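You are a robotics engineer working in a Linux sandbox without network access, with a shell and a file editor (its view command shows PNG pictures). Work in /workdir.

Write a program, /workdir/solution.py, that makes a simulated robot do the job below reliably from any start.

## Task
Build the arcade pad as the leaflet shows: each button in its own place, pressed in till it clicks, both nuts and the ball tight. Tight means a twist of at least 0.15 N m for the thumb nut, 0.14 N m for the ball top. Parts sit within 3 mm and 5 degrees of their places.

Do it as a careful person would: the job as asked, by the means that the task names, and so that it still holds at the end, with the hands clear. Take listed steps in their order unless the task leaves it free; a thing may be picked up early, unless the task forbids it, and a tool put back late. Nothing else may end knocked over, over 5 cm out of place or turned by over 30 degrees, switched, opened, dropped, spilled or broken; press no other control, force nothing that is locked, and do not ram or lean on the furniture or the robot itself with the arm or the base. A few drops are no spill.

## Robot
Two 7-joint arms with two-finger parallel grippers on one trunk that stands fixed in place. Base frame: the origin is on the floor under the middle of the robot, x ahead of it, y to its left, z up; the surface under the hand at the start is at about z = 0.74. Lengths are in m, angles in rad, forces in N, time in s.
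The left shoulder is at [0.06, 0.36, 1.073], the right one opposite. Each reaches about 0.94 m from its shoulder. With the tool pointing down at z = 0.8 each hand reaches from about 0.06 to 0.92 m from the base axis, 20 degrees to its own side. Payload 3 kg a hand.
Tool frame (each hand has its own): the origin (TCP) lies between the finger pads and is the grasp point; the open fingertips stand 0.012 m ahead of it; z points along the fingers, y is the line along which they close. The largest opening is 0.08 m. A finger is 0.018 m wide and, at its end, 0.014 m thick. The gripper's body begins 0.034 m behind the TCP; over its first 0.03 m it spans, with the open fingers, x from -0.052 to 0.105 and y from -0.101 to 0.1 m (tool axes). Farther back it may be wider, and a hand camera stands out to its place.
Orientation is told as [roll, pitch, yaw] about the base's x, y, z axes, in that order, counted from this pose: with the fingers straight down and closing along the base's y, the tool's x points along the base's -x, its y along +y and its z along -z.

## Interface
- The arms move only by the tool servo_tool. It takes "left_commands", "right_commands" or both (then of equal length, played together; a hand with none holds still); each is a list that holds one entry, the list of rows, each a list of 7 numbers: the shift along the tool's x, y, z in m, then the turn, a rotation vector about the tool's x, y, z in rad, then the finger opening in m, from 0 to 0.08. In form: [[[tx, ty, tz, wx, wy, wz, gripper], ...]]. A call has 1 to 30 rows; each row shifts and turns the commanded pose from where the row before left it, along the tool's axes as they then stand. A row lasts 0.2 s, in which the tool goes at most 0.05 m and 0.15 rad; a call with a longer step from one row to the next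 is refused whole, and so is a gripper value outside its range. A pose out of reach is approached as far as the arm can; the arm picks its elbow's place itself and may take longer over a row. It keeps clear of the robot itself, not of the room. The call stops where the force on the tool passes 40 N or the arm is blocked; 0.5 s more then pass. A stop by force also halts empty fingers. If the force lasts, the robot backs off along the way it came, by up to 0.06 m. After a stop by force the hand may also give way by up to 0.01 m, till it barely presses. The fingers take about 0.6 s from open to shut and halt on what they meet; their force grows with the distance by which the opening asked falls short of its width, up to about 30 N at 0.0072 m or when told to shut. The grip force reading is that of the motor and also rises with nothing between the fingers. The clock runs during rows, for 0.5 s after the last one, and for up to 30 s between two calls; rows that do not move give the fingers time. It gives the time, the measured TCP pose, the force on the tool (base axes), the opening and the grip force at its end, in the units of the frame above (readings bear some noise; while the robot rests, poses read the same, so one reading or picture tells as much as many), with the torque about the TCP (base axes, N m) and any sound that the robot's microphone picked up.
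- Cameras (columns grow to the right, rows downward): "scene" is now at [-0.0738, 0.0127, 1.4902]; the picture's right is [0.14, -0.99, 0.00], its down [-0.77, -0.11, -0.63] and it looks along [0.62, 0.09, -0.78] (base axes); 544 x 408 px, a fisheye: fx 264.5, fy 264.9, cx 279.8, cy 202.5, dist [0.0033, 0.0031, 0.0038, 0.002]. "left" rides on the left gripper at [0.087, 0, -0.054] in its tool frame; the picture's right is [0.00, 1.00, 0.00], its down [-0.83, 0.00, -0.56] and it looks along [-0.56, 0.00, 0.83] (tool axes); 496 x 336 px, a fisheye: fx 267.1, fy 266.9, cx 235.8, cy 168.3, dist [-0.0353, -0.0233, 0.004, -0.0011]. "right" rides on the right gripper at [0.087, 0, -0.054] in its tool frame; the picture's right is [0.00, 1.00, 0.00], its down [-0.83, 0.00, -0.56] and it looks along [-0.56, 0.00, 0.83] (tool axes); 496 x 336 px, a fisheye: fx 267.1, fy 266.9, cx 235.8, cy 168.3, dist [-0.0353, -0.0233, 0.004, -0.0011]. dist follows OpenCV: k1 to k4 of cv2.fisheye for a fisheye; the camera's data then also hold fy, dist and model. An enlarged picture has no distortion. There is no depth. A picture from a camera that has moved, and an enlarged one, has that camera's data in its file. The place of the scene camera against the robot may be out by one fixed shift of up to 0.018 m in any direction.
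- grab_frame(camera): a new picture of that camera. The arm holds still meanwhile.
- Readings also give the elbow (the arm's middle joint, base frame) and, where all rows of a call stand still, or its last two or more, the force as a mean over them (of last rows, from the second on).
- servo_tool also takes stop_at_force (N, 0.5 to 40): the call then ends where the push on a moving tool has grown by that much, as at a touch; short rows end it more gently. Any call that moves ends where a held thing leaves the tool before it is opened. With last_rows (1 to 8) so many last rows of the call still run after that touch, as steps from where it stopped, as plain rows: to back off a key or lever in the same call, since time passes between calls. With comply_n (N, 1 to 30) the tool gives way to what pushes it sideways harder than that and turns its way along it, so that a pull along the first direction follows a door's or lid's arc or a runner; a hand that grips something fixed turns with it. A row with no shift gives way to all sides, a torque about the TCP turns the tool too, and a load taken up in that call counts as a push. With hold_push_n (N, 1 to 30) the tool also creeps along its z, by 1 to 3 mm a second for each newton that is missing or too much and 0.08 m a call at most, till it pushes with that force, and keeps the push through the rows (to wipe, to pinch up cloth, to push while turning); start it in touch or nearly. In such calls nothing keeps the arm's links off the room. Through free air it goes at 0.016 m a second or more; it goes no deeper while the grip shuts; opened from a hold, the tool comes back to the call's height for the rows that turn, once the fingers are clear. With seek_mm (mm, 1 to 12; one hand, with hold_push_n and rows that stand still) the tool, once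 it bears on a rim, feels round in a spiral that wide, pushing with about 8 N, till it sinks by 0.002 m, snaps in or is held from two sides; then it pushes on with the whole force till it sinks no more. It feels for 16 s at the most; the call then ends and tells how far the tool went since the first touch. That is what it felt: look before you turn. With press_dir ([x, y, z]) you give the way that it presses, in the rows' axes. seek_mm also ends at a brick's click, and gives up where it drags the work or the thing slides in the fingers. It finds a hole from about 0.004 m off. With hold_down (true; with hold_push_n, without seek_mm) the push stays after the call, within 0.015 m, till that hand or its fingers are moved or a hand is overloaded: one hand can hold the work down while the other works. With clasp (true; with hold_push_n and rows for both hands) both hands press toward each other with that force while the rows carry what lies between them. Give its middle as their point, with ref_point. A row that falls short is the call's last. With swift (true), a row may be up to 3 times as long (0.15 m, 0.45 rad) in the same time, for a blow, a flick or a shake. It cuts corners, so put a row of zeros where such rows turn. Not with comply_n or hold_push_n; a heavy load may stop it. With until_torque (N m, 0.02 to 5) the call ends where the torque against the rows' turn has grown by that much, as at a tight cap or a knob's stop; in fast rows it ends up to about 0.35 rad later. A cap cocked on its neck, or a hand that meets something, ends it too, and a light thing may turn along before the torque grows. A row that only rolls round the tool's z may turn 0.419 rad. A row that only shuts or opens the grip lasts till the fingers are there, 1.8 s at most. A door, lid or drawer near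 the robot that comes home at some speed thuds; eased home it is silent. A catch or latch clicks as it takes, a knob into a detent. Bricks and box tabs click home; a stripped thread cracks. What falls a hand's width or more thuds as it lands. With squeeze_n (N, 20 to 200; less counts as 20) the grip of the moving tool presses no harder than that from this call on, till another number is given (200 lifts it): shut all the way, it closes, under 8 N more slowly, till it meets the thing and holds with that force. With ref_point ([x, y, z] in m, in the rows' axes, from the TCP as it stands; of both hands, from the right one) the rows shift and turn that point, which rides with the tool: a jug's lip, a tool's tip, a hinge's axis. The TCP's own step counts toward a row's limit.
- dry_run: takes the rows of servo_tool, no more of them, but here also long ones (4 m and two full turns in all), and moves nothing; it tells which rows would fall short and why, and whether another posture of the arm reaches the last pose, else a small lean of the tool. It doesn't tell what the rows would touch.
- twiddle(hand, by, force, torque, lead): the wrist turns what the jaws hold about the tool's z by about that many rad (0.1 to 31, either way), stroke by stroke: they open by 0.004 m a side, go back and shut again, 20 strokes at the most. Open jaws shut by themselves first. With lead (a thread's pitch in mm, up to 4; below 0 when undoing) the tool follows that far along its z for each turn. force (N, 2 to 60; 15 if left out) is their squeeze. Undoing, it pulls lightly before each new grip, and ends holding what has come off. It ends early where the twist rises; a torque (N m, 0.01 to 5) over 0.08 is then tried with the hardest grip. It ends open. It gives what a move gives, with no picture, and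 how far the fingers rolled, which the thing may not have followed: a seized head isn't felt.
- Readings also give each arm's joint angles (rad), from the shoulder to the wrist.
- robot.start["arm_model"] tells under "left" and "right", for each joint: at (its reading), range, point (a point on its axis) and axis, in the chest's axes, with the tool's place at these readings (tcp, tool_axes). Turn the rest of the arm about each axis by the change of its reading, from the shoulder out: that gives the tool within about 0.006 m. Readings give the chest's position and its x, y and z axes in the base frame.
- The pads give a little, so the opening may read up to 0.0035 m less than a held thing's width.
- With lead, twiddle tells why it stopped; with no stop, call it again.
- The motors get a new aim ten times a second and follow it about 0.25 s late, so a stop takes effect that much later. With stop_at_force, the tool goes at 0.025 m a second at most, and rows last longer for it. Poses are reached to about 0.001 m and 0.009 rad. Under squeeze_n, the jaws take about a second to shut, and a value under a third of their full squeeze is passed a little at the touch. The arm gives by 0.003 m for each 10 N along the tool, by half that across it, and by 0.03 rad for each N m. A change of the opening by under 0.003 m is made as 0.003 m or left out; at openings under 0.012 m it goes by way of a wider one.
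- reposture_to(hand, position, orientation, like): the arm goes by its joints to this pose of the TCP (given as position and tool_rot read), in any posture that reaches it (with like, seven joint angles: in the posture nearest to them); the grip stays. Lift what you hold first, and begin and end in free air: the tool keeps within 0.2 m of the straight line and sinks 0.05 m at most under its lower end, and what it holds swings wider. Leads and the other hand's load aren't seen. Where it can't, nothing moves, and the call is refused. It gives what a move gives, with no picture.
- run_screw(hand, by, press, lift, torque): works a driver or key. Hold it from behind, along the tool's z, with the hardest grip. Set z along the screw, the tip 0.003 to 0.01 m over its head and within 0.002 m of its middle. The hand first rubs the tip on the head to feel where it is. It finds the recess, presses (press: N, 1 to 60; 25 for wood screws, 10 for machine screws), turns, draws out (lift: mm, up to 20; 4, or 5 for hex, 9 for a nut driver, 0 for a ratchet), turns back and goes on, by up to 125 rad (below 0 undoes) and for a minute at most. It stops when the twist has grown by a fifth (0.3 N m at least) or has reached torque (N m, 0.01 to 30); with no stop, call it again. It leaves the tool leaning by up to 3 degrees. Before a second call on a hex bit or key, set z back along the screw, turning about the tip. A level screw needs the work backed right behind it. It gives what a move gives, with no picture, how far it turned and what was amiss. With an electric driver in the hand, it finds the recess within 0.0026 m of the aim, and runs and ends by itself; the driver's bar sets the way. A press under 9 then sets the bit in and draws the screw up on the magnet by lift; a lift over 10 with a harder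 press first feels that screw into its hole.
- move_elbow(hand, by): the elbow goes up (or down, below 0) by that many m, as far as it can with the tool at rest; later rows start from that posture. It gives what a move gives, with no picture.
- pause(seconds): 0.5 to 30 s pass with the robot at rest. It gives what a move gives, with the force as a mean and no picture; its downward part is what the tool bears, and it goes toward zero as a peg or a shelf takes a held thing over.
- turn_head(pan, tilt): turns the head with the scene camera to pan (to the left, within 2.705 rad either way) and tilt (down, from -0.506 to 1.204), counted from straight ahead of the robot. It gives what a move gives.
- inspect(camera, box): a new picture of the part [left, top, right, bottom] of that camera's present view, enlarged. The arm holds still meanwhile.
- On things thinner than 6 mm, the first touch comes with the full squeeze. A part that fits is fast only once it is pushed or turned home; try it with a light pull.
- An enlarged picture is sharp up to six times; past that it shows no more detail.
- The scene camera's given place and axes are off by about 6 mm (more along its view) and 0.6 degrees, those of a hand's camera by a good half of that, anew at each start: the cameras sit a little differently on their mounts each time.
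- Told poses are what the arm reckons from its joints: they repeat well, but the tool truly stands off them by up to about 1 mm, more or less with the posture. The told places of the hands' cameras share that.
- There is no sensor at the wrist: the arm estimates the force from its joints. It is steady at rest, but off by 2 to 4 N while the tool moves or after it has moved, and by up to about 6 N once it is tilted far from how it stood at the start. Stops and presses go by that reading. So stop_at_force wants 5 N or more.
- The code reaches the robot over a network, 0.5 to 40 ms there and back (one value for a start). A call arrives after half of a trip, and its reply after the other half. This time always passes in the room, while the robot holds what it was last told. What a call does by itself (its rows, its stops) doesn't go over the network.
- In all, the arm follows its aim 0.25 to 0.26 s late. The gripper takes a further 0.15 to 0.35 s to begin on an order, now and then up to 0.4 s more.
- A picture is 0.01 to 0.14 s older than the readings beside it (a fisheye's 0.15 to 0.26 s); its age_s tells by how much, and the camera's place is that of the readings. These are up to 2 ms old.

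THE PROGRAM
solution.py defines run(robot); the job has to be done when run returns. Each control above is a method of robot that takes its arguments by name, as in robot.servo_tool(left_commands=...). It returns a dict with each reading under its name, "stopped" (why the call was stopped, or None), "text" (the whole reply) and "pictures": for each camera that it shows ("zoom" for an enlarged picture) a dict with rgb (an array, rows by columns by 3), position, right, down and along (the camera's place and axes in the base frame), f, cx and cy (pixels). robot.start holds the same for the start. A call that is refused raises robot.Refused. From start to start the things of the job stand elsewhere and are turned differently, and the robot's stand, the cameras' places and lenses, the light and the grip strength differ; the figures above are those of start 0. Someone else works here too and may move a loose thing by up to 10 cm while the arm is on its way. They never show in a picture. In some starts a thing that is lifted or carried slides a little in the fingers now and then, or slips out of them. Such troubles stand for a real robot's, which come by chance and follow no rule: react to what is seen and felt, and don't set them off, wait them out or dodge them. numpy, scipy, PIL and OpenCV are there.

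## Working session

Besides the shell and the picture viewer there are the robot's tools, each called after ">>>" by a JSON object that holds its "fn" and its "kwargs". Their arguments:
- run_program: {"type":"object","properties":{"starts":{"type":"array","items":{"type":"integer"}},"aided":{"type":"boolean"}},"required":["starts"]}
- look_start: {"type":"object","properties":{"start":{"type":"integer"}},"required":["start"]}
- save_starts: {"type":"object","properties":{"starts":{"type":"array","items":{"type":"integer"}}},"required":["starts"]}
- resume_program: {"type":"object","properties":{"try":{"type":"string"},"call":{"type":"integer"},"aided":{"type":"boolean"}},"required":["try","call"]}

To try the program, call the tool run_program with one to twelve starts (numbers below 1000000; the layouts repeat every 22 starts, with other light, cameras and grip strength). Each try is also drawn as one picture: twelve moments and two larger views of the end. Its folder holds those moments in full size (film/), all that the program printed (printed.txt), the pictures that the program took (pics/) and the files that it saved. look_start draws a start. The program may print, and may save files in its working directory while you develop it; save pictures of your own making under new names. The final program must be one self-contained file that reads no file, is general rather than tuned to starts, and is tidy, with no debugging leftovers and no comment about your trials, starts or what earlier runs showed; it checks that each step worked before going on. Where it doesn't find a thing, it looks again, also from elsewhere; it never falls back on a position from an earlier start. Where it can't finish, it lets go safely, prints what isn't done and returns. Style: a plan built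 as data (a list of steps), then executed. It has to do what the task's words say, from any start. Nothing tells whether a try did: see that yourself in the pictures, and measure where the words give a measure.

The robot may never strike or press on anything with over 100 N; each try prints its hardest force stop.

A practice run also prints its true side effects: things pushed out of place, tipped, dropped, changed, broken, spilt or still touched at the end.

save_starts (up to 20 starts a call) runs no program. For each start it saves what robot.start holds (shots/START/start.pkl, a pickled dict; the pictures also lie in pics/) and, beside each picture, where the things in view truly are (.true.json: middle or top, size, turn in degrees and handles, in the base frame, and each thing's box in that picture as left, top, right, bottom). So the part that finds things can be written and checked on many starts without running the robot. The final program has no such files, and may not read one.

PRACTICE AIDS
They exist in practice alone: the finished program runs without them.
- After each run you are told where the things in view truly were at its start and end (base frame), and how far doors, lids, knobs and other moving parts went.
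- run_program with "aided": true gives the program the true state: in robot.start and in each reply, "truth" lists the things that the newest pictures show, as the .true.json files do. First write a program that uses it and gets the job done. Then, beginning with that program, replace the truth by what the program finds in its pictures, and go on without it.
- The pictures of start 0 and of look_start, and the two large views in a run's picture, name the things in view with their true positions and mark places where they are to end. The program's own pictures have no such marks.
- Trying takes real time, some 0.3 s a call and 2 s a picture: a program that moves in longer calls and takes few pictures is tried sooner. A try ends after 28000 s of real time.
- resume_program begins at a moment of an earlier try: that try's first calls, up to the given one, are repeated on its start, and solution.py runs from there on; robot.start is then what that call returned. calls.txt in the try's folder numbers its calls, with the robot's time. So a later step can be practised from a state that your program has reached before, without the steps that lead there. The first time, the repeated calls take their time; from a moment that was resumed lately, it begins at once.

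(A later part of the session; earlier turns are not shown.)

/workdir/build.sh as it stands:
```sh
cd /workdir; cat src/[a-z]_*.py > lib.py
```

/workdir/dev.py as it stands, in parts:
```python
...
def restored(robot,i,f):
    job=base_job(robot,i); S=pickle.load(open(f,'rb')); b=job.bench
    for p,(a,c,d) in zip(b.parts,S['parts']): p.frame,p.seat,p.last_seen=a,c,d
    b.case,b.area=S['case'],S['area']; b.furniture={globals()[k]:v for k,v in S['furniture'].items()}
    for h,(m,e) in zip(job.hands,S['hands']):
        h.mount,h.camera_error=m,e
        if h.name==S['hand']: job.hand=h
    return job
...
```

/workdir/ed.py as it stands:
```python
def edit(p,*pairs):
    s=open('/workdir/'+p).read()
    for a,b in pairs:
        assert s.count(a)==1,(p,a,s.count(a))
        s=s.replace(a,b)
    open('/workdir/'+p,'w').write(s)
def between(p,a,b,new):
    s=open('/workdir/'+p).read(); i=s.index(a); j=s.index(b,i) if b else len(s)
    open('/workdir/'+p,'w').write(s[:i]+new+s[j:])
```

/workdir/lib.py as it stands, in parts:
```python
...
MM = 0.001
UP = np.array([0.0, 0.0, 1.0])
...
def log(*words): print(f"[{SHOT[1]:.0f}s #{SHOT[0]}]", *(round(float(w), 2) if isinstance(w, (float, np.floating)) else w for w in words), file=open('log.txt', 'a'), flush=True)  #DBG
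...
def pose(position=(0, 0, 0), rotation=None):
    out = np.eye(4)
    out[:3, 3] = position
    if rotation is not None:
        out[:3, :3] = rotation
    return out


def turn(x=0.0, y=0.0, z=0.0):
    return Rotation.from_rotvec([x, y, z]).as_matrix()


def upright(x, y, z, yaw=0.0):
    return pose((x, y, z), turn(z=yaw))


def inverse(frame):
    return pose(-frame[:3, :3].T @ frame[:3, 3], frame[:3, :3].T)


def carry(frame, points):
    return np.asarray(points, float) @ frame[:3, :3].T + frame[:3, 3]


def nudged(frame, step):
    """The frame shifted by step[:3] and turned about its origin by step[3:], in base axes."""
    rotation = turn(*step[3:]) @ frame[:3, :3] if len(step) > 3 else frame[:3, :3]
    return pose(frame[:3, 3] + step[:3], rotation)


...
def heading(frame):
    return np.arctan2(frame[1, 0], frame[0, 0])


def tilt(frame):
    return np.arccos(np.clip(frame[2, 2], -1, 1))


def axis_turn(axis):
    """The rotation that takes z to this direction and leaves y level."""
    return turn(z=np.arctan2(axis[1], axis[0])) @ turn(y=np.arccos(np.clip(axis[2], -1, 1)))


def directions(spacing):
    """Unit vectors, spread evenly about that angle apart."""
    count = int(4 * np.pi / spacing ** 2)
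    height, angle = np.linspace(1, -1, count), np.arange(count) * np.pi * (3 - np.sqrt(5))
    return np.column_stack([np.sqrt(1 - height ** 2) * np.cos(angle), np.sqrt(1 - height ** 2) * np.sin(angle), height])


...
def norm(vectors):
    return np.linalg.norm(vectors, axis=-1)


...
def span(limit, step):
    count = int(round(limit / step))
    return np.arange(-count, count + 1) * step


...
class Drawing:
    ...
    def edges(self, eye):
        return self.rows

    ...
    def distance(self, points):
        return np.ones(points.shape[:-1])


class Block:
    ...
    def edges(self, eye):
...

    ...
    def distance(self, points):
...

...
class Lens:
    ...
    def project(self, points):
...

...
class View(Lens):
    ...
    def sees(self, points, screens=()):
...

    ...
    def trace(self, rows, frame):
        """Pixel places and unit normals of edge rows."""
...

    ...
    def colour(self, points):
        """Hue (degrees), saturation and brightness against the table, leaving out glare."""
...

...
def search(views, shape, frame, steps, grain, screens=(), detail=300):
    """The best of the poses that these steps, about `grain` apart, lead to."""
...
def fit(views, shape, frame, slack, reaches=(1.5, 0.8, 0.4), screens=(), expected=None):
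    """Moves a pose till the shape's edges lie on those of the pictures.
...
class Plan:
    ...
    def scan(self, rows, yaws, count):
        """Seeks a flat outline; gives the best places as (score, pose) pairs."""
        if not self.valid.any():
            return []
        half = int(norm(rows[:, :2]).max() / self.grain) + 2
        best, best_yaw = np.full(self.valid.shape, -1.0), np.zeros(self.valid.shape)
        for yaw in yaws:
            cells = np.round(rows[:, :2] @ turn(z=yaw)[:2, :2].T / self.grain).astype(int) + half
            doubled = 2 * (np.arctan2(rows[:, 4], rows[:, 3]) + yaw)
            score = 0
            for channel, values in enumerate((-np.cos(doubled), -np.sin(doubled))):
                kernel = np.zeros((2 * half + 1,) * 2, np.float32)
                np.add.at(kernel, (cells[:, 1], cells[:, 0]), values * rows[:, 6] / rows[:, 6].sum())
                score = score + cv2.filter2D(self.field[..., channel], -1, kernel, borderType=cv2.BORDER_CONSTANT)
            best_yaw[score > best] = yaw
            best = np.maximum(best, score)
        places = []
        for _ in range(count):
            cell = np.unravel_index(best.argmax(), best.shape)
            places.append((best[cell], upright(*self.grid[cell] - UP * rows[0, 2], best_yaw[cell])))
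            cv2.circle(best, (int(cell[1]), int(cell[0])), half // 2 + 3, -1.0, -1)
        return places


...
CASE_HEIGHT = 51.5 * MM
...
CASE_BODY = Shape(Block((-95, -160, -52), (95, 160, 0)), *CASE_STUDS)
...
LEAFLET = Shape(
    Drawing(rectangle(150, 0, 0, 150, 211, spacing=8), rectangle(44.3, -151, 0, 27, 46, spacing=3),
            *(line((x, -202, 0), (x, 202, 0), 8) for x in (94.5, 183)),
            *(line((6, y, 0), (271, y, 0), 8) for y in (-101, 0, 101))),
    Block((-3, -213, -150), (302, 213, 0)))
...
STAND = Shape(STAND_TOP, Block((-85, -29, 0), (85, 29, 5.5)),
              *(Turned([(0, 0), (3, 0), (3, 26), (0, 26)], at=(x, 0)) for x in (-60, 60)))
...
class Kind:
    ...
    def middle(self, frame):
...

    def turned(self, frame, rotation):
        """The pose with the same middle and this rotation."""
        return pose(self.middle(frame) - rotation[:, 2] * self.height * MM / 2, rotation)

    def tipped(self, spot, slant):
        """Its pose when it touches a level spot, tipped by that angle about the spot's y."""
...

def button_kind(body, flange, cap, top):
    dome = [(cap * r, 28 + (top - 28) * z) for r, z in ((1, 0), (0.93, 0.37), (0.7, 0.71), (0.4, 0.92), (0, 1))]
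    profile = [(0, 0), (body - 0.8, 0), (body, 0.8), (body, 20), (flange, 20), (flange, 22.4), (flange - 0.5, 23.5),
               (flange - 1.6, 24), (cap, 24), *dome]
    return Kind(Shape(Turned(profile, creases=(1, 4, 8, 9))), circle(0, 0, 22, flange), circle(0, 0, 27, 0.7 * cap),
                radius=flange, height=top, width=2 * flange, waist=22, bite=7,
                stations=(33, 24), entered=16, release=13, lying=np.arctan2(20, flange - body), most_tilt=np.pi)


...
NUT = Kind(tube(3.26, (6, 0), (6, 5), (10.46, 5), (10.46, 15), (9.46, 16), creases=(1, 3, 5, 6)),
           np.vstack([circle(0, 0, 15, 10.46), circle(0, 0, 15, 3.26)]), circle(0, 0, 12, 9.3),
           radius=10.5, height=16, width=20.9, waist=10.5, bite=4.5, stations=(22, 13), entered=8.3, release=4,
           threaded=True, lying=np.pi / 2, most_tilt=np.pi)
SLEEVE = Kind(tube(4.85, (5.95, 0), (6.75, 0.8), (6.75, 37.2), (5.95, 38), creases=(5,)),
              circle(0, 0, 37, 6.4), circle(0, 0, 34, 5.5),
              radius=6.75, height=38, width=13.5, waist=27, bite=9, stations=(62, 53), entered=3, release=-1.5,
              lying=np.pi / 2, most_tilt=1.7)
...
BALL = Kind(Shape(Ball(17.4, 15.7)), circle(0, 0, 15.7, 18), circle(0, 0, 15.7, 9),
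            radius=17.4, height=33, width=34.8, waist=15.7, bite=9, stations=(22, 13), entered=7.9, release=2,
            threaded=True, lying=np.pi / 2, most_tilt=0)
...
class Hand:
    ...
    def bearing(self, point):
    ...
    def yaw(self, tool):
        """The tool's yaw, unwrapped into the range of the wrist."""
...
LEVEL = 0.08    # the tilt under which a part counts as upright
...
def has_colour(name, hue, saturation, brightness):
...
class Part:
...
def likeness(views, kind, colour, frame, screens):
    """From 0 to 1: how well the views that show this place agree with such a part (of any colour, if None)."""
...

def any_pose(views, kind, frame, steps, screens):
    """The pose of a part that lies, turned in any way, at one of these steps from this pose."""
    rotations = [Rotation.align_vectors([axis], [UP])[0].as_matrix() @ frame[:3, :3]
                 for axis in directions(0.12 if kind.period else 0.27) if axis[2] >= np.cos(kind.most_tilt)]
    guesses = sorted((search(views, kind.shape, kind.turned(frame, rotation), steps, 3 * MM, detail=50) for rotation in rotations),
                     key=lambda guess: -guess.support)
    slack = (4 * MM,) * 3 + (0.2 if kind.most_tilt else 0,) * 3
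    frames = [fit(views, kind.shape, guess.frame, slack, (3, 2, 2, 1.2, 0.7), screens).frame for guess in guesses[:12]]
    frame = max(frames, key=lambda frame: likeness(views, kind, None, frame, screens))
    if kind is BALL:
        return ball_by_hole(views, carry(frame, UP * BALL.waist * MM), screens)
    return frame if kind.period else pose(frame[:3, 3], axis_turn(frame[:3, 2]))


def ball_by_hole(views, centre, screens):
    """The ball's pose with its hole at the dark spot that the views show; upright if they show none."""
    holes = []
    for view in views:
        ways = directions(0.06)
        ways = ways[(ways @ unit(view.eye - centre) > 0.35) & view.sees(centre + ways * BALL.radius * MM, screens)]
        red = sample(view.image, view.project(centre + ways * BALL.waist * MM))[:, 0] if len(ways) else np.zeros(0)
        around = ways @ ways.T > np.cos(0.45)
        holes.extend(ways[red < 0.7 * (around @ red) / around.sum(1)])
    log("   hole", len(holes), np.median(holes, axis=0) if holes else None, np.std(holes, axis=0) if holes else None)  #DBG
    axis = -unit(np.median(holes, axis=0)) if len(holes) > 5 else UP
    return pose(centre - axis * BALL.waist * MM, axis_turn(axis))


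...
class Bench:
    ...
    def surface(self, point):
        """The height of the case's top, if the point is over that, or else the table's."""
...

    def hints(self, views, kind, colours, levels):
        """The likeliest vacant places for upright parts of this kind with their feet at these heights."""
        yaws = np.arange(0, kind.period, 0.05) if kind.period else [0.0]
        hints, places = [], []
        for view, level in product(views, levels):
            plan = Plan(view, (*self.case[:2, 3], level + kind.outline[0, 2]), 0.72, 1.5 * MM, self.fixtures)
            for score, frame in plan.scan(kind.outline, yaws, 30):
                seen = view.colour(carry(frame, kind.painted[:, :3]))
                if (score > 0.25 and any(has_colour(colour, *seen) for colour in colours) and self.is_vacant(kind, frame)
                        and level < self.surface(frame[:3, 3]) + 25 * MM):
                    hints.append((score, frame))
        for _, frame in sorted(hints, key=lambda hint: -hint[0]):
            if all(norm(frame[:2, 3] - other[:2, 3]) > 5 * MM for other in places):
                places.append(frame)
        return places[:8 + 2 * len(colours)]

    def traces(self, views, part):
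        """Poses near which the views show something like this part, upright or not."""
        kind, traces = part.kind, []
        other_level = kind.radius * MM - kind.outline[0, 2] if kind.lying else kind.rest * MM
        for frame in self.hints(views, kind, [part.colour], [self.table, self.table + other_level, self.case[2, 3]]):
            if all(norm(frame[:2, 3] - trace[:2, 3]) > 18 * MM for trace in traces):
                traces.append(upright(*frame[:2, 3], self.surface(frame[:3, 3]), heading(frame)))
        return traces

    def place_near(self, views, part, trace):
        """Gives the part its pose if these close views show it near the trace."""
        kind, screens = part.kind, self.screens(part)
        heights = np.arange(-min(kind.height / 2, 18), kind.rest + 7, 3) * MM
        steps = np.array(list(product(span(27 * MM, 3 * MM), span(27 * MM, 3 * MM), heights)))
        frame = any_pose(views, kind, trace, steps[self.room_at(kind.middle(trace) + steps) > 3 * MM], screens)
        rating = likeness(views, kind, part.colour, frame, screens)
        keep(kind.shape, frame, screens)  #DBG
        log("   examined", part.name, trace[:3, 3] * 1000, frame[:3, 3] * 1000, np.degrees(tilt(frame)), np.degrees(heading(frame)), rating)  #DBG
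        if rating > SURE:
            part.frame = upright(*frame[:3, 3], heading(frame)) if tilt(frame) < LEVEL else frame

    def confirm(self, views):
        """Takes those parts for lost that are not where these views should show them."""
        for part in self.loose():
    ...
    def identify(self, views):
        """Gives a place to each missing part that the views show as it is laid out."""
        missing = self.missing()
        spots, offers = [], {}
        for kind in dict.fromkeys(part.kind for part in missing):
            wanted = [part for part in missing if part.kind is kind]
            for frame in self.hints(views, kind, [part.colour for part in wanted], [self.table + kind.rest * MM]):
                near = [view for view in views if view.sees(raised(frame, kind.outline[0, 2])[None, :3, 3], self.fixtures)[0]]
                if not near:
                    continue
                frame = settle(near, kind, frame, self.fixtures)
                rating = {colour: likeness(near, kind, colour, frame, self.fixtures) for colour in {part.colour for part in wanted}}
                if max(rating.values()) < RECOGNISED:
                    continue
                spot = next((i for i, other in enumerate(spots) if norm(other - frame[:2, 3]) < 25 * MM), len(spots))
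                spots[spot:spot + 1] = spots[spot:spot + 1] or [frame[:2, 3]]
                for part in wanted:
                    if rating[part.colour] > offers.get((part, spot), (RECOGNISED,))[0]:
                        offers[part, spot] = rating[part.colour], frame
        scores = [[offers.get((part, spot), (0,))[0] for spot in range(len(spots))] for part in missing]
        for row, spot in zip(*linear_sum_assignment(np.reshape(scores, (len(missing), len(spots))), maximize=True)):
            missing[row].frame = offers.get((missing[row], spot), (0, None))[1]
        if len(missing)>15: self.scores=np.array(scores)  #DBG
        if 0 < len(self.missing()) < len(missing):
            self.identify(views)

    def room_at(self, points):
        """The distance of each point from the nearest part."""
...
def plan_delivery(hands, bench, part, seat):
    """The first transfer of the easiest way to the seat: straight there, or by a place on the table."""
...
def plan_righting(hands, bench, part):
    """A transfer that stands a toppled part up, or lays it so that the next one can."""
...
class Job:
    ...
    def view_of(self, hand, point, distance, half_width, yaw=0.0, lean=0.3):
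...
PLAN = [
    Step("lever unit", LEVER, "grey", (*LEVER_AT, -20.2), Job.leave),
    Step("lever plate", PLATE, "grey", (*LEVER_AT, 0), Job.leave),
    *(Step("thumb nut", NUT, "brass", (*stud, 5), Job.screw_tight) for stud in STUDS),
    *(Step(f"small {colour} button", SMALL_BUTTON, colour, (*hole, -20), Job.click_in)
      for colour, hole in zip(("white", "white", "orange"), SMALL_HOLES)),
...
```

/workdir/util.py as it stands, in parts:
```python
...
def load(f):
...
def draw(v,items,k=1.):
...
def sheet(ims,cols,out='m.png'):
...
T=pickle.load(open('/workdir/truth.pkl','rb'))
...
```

```bash
cd /workdir && python3 - <<'EOF'
from ed import *
between('src/f_bench.py','def any_pose(','def ball_by_hole','''def shows_colour(views, kind, colour, middle, screens=()):
    """Whether every view that shows this point has the part's colour round it."""
    points = middle + kind.painted[:, :3] * (0.8, 0.8, 0)
    showing = [view for view in views if view.sees(middle[None], screens)[0]]
    return bool(showing) and all(has_colour(colour, *view.colour(points)) for view in showing)


def any_pose(views, kind, spot, steps, screens):
    """The pose of a part that rests, turned in any way, on one of the places that these steps from a spot lead to."""
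    axes = [axis for axis in directions(0.12 if kind.period else 0.22) if axis[2] >= np.cos(kind.most_tilt)]
    starts = [kind.tipped(spot, np.arccos(axis[2]), np.arctan2(axis[1], axis[0])) for axis in axes]
    guesses = sorted((search(views, kind.shape, start, steps, 2 * MM, detail=70) for start in starts), key=lambda guess: -guess.support)
    slack = (3 * MM, 3 * MM, 1.5 * MM) + (0.15 if kind.most_tilt else 0,) * 3
    frames = [fit(views, kind.shape, guess.frame, slack, (3, 2, 2, 1.2, 0.7), screens).frame for guess in guesses[:20]]
    if "SHOW" in globals(): print([(round(np.degrees(tilt(f))), round(g.support, 2), round(likeness(views, kind, None, f, screens), 2)) for f, g in zip(frames, guesses)][:SHOW])  #DBG
    frame = max(frames, key=lambda frame: likeness(views, kind, None, frame, screens))
    if kind is BALL:
        return ball_by_hole(views, carry(frame, UP * BALL.waist * MM), screens)
    return frame if kind.period else pose(frame[:3, 3], axis_turn(frame[:3, 2]))


''')
between('src/f_bench.py','    def traces(','        rating = likeness(views, kind, part.colour, frame, screens)','''    def traces(self, views, part):
        """Spots near which the views show something like this part, upright or not."""
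        kind, screens, traces = part.kind, self.screens(), []
        levels = [self.table, self.table + (kind.radius * MM - kind.outline[0, 2] if kind.lying else kind.rest * MM)]
        if part.last_seen is not None and CASE_BODY.distance(carry(inverse(self.case), part.last_seen) * (1, 1, 0)) < 60 * MM:
            levels += [level + CASE_HEIGHT for level in levels]
        for frame in self.hints(views, kind, [part.colour], levels, 0.15):
            if (all(norm(frame[:2, 3] - trace[:2, 3]) > 18 * MM for trace in traces)
                    and shows_colour(views, kind, part.colour, carry(frame, UP * (kind.outline[0, 2] - MM)), screens)):
                traces.append(upright(*frame[:2, 3], self.surface(frame[:3, 3]), heading(frame)))
        return traces

    def place_near(self, views, part, spot):
        """Gives the part its pose if these close views show it near the spot."""
        kind, screens = part.kind, self.screens(part)
        lifts = np.arange(0, max(6, kind.rest) + 2, 3) if spot[2, 3] < self.table + MM else np.arange(-18, 19, 3)
        steps = np.array(list(product(span(26, 2), span(26, 2), lifts))) * MM
        middles = spot[:3, 3] + steps + UP * min(kind.height / 2, kind.radius) * MM
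        likely = [room > 3 * MM and shows_colour(views, kind, part.colour, middle) for middle, room in zip(middles, self.room_at(middles))]
        if not any(likely):
            return
        frame = any_pose(views, kind, spot, steps[likely], screens)
''')
edit('src/f_bench.py',
('''    def hints(self, views, kind, colours, levels):
        """The likeliest vacant places for upright parts of this kind with their feet at these heights."""''',
'''    def hints(self, views, kind, colours, levels, least):
        """Vacant places for upright parts of this kind with their feet at these heights, the likeliest first."""'''),
('score > 0.25 and','score > least and'),
('and level < self.surface(frame[:3, 3]) + 25 * MM):','and level + kind.outline[0, 2] < self.surface(frame[:3, 3]) + 45 * MM):'),
('        return places[:8 + 2 * len(colours)]','        return places'),
('[self.table + kind.rest * MM]):','[self.table + kind.rest * MM], 0.25)[:8 + 2 * len(wanted)]:'),
('part.name, trace[:3, 3] * 1000','part.name, spot[:3, 3] * 1000'))
between('src/d_parts.py','    def turned(','def button_kind','''    def tipped(self, spot, slant, toward=None):
        """Its pose when it is tipped by that angle (toward the spot's x, or a heading) with its middle over a level spot."""
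        toward = heading(spot) if toward is None else toward
        frame = pose(rotation=turn(*turn(z=toward)[:, 1] * slant) @ spot[:3, :3])
        section = carry(frame, self.shape.edges(frame[:3, :3].T @ turn(z=toward)[:, 1] * 10)[:, :3])
        lowest = section[:, 2].min() - self.period * 0 if self.lying else -self.radius * MM * abs(np.sin(slant)) / 2
        return nudged(frame, spot[:3, 3] - self.middle(frame) * (1, 1, 0) - UP * lowest * (slant != 0))


''')
edit('src/d_parts.py',(' - self.period * 0 if',' if'))
EOF
sh build.sh; cat > t17.py <<'EOF'
from t16 import *
import lib,time,re
run,i=sys.argv[1].split(':'); i=int(i); sel=[int(x) for x in sys.argv[2:]]
w=pickle.load(open('worlds.pkl','rb'))[i]
lib.keep=lambda *a:None; lib.log=lambda *a:print('   ',*[np.round(x,2) if isinstance(x,(float,np.ndarray)) else x for x in a])
if sel: lib.SHOW=20
ims=[]
for l in open(f'runs/{run}/log.txt'):
    m=re.match(r'\[\d+s #(\d+)\] +examined ([a-z ]+) \[(.*?)\] \[.*?\] \S+ (\S+)',l)
    if not m: continue
    n=int(m[1]); st=next(s for s in PLAN if s.name==m[2]); p=Part(st.name,st.kind,st.colour)
    if sel and n not in sel: continue
    B=Bench([p],upright(*w['case'][:3,3],heading(w['case']))); B.furniture={LEAFLET:w['leaflet'],STAND:w['stand']}
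    V=[view_of(run,k)[0] for k in (n-2,n-1,n)]; t=time.time()
    print(n,end='')
    B.place_near(V,p,upright(*np.array(m[3].split(),float)/1000,float(m[4])*np.pi/180 if st.kind.period else 0)); print('      t',round(time.time()-t),flush=True)
    if p.frame is not None: ims.append(cv2.resize(draw(V[0],[(p.kind.shape,p.frame)]),(300,300),interpolation=cv2.INTER_AREA))
sheet(ims,5)
EOF
timeout 570 python3 t17.py 022_start6:6 2>&1 | sed 's/   */ /g' | paste -sd' ' | sed 's/ t \([0-9]*\) / t \1\n/g'
```

```text
5 examined lever plate [434.81 167.46 739.84] [434.55 167.52 739.33] 0.27 0.51 0.93  t 12
10 examined thumb nut [485.81 282.96 739.84] [486.4 284.09 735.65] 2.36 -77.81 0.77  t 11
15 examined thumb nut [518.81 260.46 739.84] [510.89 252.99 744.15] 48.93 40.43 0.87  t 11
20 examined small white button [ 647.81 -500.04 739.84] [ 667.92 -508.5 750.87] 82.72 157.65 0.84  t 18
25 examined small white button [ 458.81 -270.54 739.84] [ 471.1 -266.87 750.95] 82.6 -167.5 0.81  t 14
30 examined small orange button [ 595.31 -410.04 739.84] [ 592.11 -408.18 739.62] 0.45 -71.62 0.97  t 14
35 examined large red button [ 601.31 -174.54 739.84] [ 594.62 -175.34 769.57] 178.67 -149.18 0.76  t 15
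40 examined large red button [ 503.81 -152.04 739.84] [ 502.43 -138.1 753.75] 83.02 -84.42 0.78  t 17
43 t 4
46 examined large red button [634.31 -33.54 791.34] [633.85 -19.42 816.19] 156.41 165.45 0.2  t 11
53 examined large red button [ 505.31 -165.54 739.84] [ 502.24 -138.07 753.67] 83.1 -84.45 0.78  t 15
58 examined large yellow button [ 515.81 -261.54 739.84] [ 517.24 -258.48 739.48] 0.53 -47.48 0.95  t 16
63 examined large yellow button [517.31 44.46 739.84] [521.61 38.36 769.19] 176.54 171.18 0.83  t 14
68 examined large green button [ 616.31 -201.54 739.84] [ 614.46 -201.5 769.92] 178.51 162.46 0.67  t 13
71 examined large green button [ 664.31 -158.04 739.84] [ 659.86 -150.12 767.25] 132.1 123.57 0.68  t 15
76 examined large green button [ 616.31 -200.04 739.84] [ 614.45 -202.77 769.55] 176.99 -123.61 0.69  t 13
83 examined large green button [ 617.81 -195.54 739.84] [ 614.22 -201.65 769.53] 177.77 161.97 0.67  t 13
92 examined large blue button [ 641.81 -224.04 739.84] [ 641.65 -220.73 739.62] 0.43 -33.1 0.91  t 16
97 examined large blue button [ 824.81 -452.04 739.84] [ 846.85 -460.07 754.08] 82.99 160.47 0.86  t 17
102 examined shaft sleeve [580.31 342.96 739.84] [580.32 348.27 746.21] 32.88 -135.93 0.42  t 10
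105 examined shaft sleeve [566.81 330.96 739.84] [568.31 335.57 745.12] 28.1 41.27 0.38  t 9
108 t 4
115 examined shaft sleeve [650.81 -5.04 791.34] [678.38 -6.92 791.76] 82.57 152.05 0.0  t 8
118 t 4
121 examined shaft sleeve [721.31 -41.04 791.34] [750.64 -27.33 790.48] 88.41 150.95 0.0  t 9
130 examined dust washer [587.81 284.46 739.84] [587.68 284.81 739.43] 0.1 89.11 0.91  t 5
135 hole 72 [-0.45 -0.09 0.89] [0.08 0.08 0.04]  examined ball top [577.31 338.46 739.84] [570.56 337.6 770.75] 152.7 -168.74 0.93  t 2
```

View /workdir/m.png

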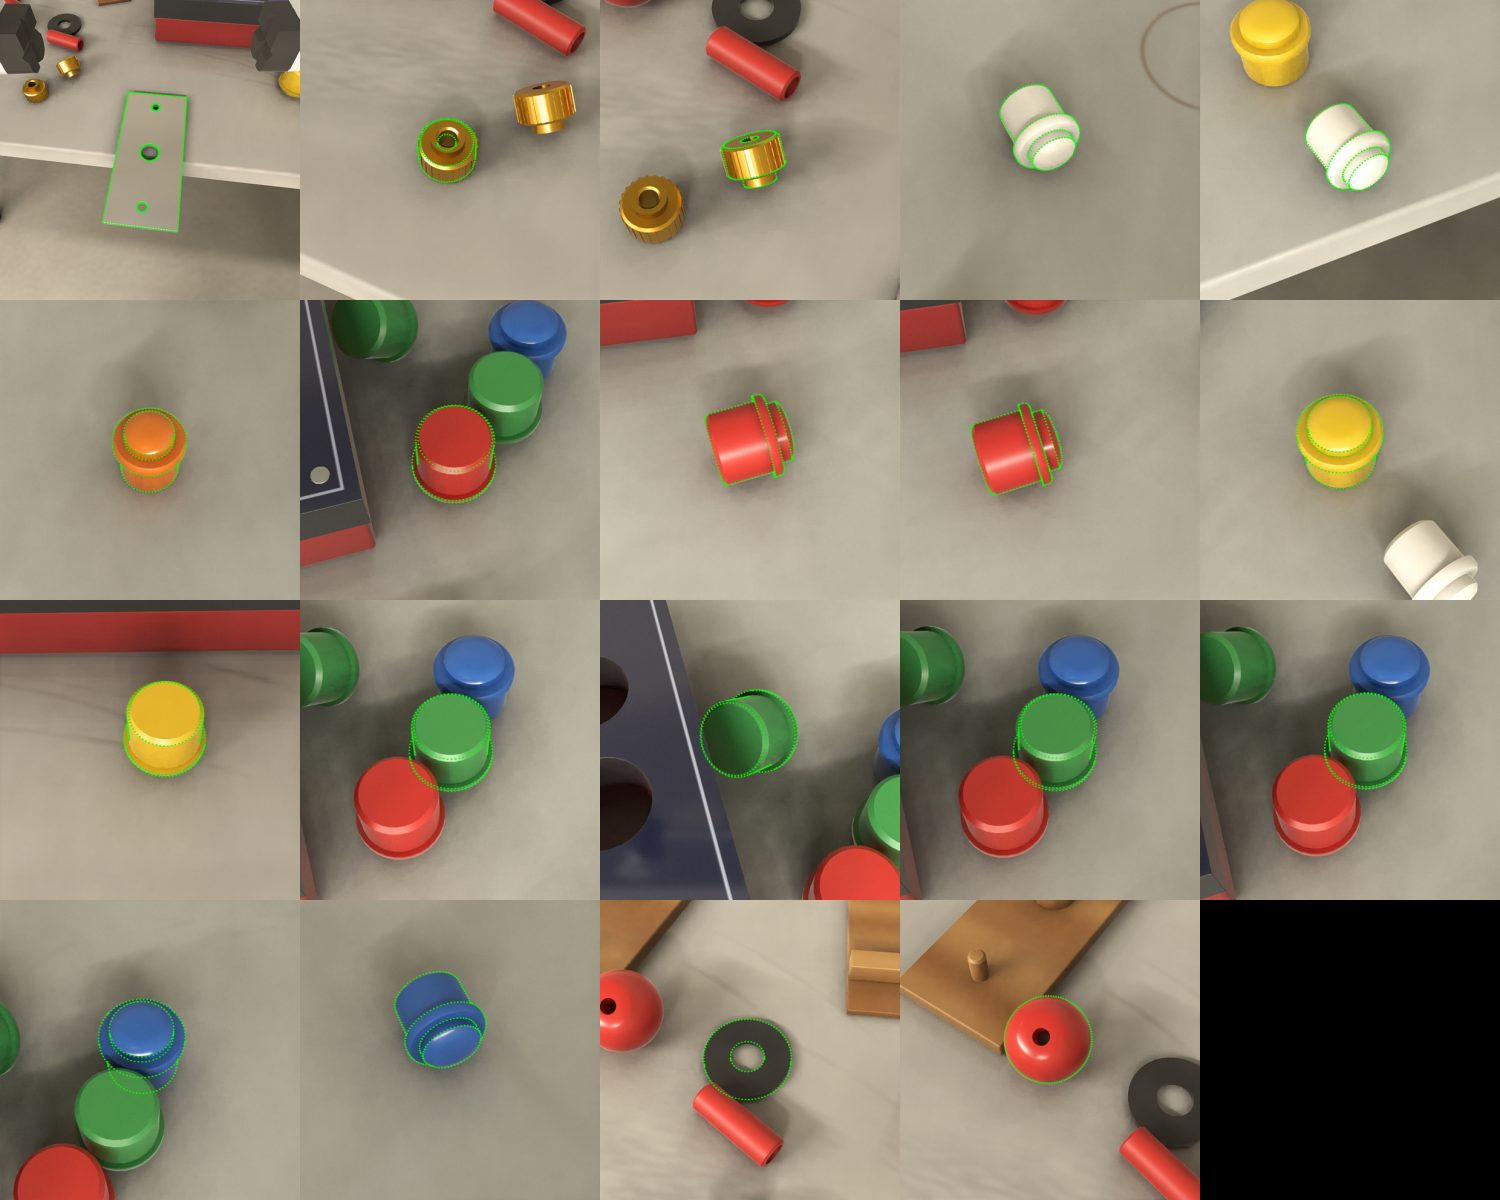

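```bash
cd /workdir && python3 - <<'EOF'
from ed import *
edit('src/f_bench.py',
('''    frame = max(frames, key=lambda frame: likeness(views, kind, None, frame, screens))
''','''
    def merit(frame):
        sunk = kind.tipped(spot, tilt(frame))[2, 3] + steps[:, 2].min() - frame[2, 3] > 2.2 * MM
        return likeness(views, kind, None, frame, screens) - sunk

    frame = max(frames, key=merit)
'''))
EOF
sh build.sh; python3 t17.py 022_start6:6 10 15; python3 - <<'EOF'
from t16 import *
V=[view_of('022_start6',k)[0] for k in (8,9,10)]
F=pose((.4864,.2841,.7555),turn(y=np.pi))
f=fit(V,NUT.shape,F,(3*MM,)*3+(.05,)*3,(3,2,1.2,.7)); print(f.frame[:3,3],np.degrees(tilt(f.frame)),f.support,likeness(V,NUT,None,f.frame,[]))
ims=[]
for v in V:
    im=draw(v,[(NUT.shape,f.frame)],2.5); u=v.project(NUT.middle(f.frame))*2.5; u=(np.array(im.shape[1::-1])-u).astype(int); ims.append(im[u[1]-220:u[1]+220,u[0]-220:u[0]+220])
sheet(ims,3)
EOF
```

```text
10[(179, np.float64(1.37), np.float64(0.74)), (179, np.float64(1.27), np.float64(0.73)), (178, np.float64(1.23), np.float64(0.73)), (176, np.float64(1.18), np.float64(0.71)), (171, np.float64(1.17), np.float64(0.61)), (178, np.float64(1.12), np.float64(0.72)), (172, np.float64(1.11), np.float64(0.62)), (160, np.float64(1.09), np.float64(0.57)), (162, np.float64(1.08), np.float64(0.56)), (171, np.float64(1.07), np.float64(0.61)), (2, np.float64(1.05), np.float64(0.74)), (13, np.float64(1.04), np.float64(0.63)), (159, np.float64(1.03), np.float64(0.49)), (165, np.float64(1.03), np.float64(0.47)), (171, np.float64(1.03), np.float64(0.64)), (15, np.float64(1.02), np.float64(0.6)), (19, np.float64(1.0), np.float64(0.56)), (7, np.float64(0.98), np.float64(0.72)), (160, np.float64(0.97), np.float64(0.51)), (2, np.float64(0.96), np.float64(0.77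))]
       examined thumb nut [485.81 282.96 739.84] [486.54 283.53 755.4 ] 179.41 70.87 0.73
      t 12
15[(49, np.float64(1.12), np.float64(0.88)), (49, np.float64(1.02), np.float64(0.87)), (162, np.float64(0.96), np.float64(0.49)), (143, np.float64(0.96), np.float64(0.55)), (141, np.float64(0.92), np.float64(0.58)), (11, np.float64(0.9), np.float64(0.54)), (156, np.float64(0.89), np.float64(0.5)), (39, np.float64(0.88), np.float64(0.49)), (176, np.float64(0.88), np.float64(0.44)), (154, np.float64(0.87), np.float64(0.49)), (155, np.float64(0.86), np.float64(0.5)), (41, np.float64(0.86), np.float64(0.63)), (49, np.float64(0.86), np.float64(0.88)), (51, np.float64(0.86), np.float64(0.52)), (49, np.float64(0.86), np.float64(0.57)), (163, np.float64(0.86), np.float64(0.5)), (49, np.float64(0.85), np.float64(0.86)), (173, np.float64(0.84), np.float64(0.46)), (151, np.float64(0.84), np.float64(0.45)), (60, np.float64(0.84), np.float64(0.49))]
       examined thumb nut [518.81 260.46 739.84] [510.89 252.99 744.15] 48.93 40.43 0.87
      t 12
[0.487 0.284 0.755] 179.43298660070568 0.7245155855096883 0.7382450050828371
```

View /workdir/m.png

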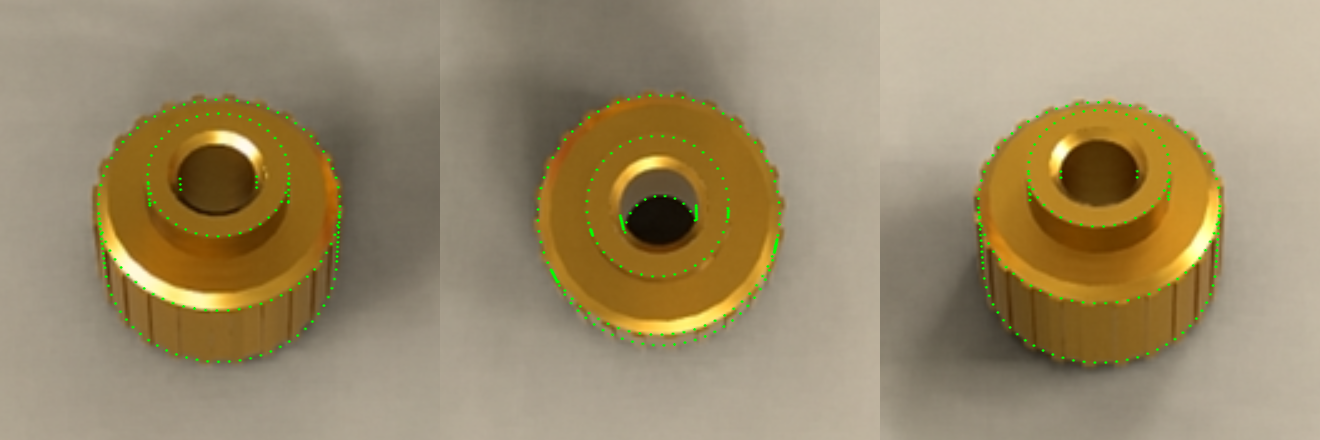

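```bash
cd /workdir && cat > t18.py <<'EOF'
from t16 import *
import lib,time
exec(open('dev.py').read())
class R: start=pickle.load(open('shots/6/start.pkl','rb'))
J=restored(R,6,'runs/022_start6/state_01969.pkl'); B=J.bench
B.parts[2].frame=pose((.4865,.2835,.7554),axis_turn(np.array([.003,.01,-.99995])))
B.parts[12].frame=pose((.6145,-.2015,.7699),axis_turn(np.array([-.025,.008,-.9997])))
sl=B.parts[15]; print([np.round(t[:3,3]*1000) for t in B.traces([view_of('022_start6',k)[0] for k in (98,99)],sl)])
sl.frame=SLEEVE.tipped(upright(.565,.272,B.table,-1.7),np.pi/2)
def lean(T): return round(np.arctan2(T[2,0],-T[2,2])*-1,2)
for p,st in zip(B.parts,PLAN):
    if tilt(p.frame)<LEVEL and not p.kind.rest: continue
    t=time.time(); tr=plan_delivery(J.hands,B,p,B.case@pose(np.array(st.place)*MM)); t1=time.time()-t; how='deliver'
    if tr.part is None and not p.kind.rest: tr=plan_righting(J.hands,B,p); how='right'
    if tr.part is None: print(p.name,round(np.degrees(tilt(p.frame))),'NONE',round(t1),round(time.time()-t)); continue
    a=tr.source@inverse(tr.grasp.hold); h=tr.hand
    s=f'{p.name} tilt {np.degrees(tilt(p.frame)):.0f} {how} {h.name} e {tr.effort:.1f} pick lean {lean(a)} swing {h.yaw(a)-h.bearing(a[:3,3]):.1f}'
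    if tr.spot is not None:
        g=tr.spot@tr.turn; b=g@inverse(tr.grasp.hold); s+=f' -> tilt {np.degrees(tilt(g)):.0f} lean {lean(b)} swing {h.yaw(b)-h.bearing(b[:3,3]):.1f} at {g[:2,3].round(2)}'
    print(s,round(t1),round(time.time()-t),flush=True)
EOF
timeout 570 python3 t18.py
```

```text
[array([553., 259., 740.]), array([559., 280., 740.])]
lever plate 0 NONE 1 1
thumb nut 179 NONE 1 10
thumb nut tilt 49 deliver left e 9.3 pick lean -0.55 swing 0.9 -> tilt 0 lean 0.3 swing 0.3 at [ 0.45 -0.03] 18 18
small white button tilt 83 deliver right e 9.1 pick lean 0.59 swing -0.2 -> tilt 0 lean -0.85 swing 1.0 at [ 0.45 -0.08] 11 11
small white button tilt 83 deliver right e 8.8 pick lean 0.59 swing -0.0 -> tilt 0 lean -0.85 swing 1.0 at [ 0.45 -0.08] 11 11
large red button 179 NONE 1 18
large red button tilt 84 right right e 4.8 pick lean 0.36 swing 1.3 -> tilt 11 lean -0.91 swing 2.9 at [ 0.65 -0.36] 2 16
large yellow button 176 NONE 1 19
large green button 132 NONE 1 2
large green button 179 NONE 1 16
large blue button tilt 83 deliver right e 7.0 pick lean 0.6 swing -0.2 -> tilt 0 lean -0.85 swing 1.0 at [ 0.45 -0.07] 9 9
shaft sleeve tilt 90 right left e 15.1 pick lean -0.07 swing -1.5 -> tilt 90 lean -0.07 swing -3.1 at [0.67 0.31] 2 4
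dust washer 0 NONE 6 6
ball top tilt 153 right left e 12.3 pick lean -0.57 swing 0.2 -> tilt 90 lean 0.53 swing -3.1 at [0.67 0.31] 0 5
```

```bash
cd /workdir && ls && wc -l src/*.py
```

```text
base0.py
build.sh
cache0.pkl
dev.py
e1.py
e2.py
e3.py
e3lib.py
e4.py
e4r.py
e5.py
e5r.py
e6.py
e7.py
e8.py
e9.py
ed.py
final.sh
g1.py
g2.pkl
g2.py
g3.pkl
g3.py
g4.py
g5.py
last.sh
lib.py
m.png
m2.png
m3.png
mk.sh
mont.py
pics
pics.py
runs
shots
show.sh
solution.py
src
src_v20
start0
t1.py
t10.py
t11.py
t12.py
t13.py
t14.py
t15.py
t16.py
t17.py
t18.py
t2.py
t3.py
t4.py
t5.py
t6.py
t7.py
t8.py
t9.py
truth.pkl
util.py
worlds.pkl
  107 src/a_geom.py
  176 src/b_shapes.py
  234 src/c_view.py
  120 src/d_parts.py
  237 src/e_hand.py
  247 src/f_bench.py
  218 src/g_plan.py
  466 src/h_job.py
 1805 total
```

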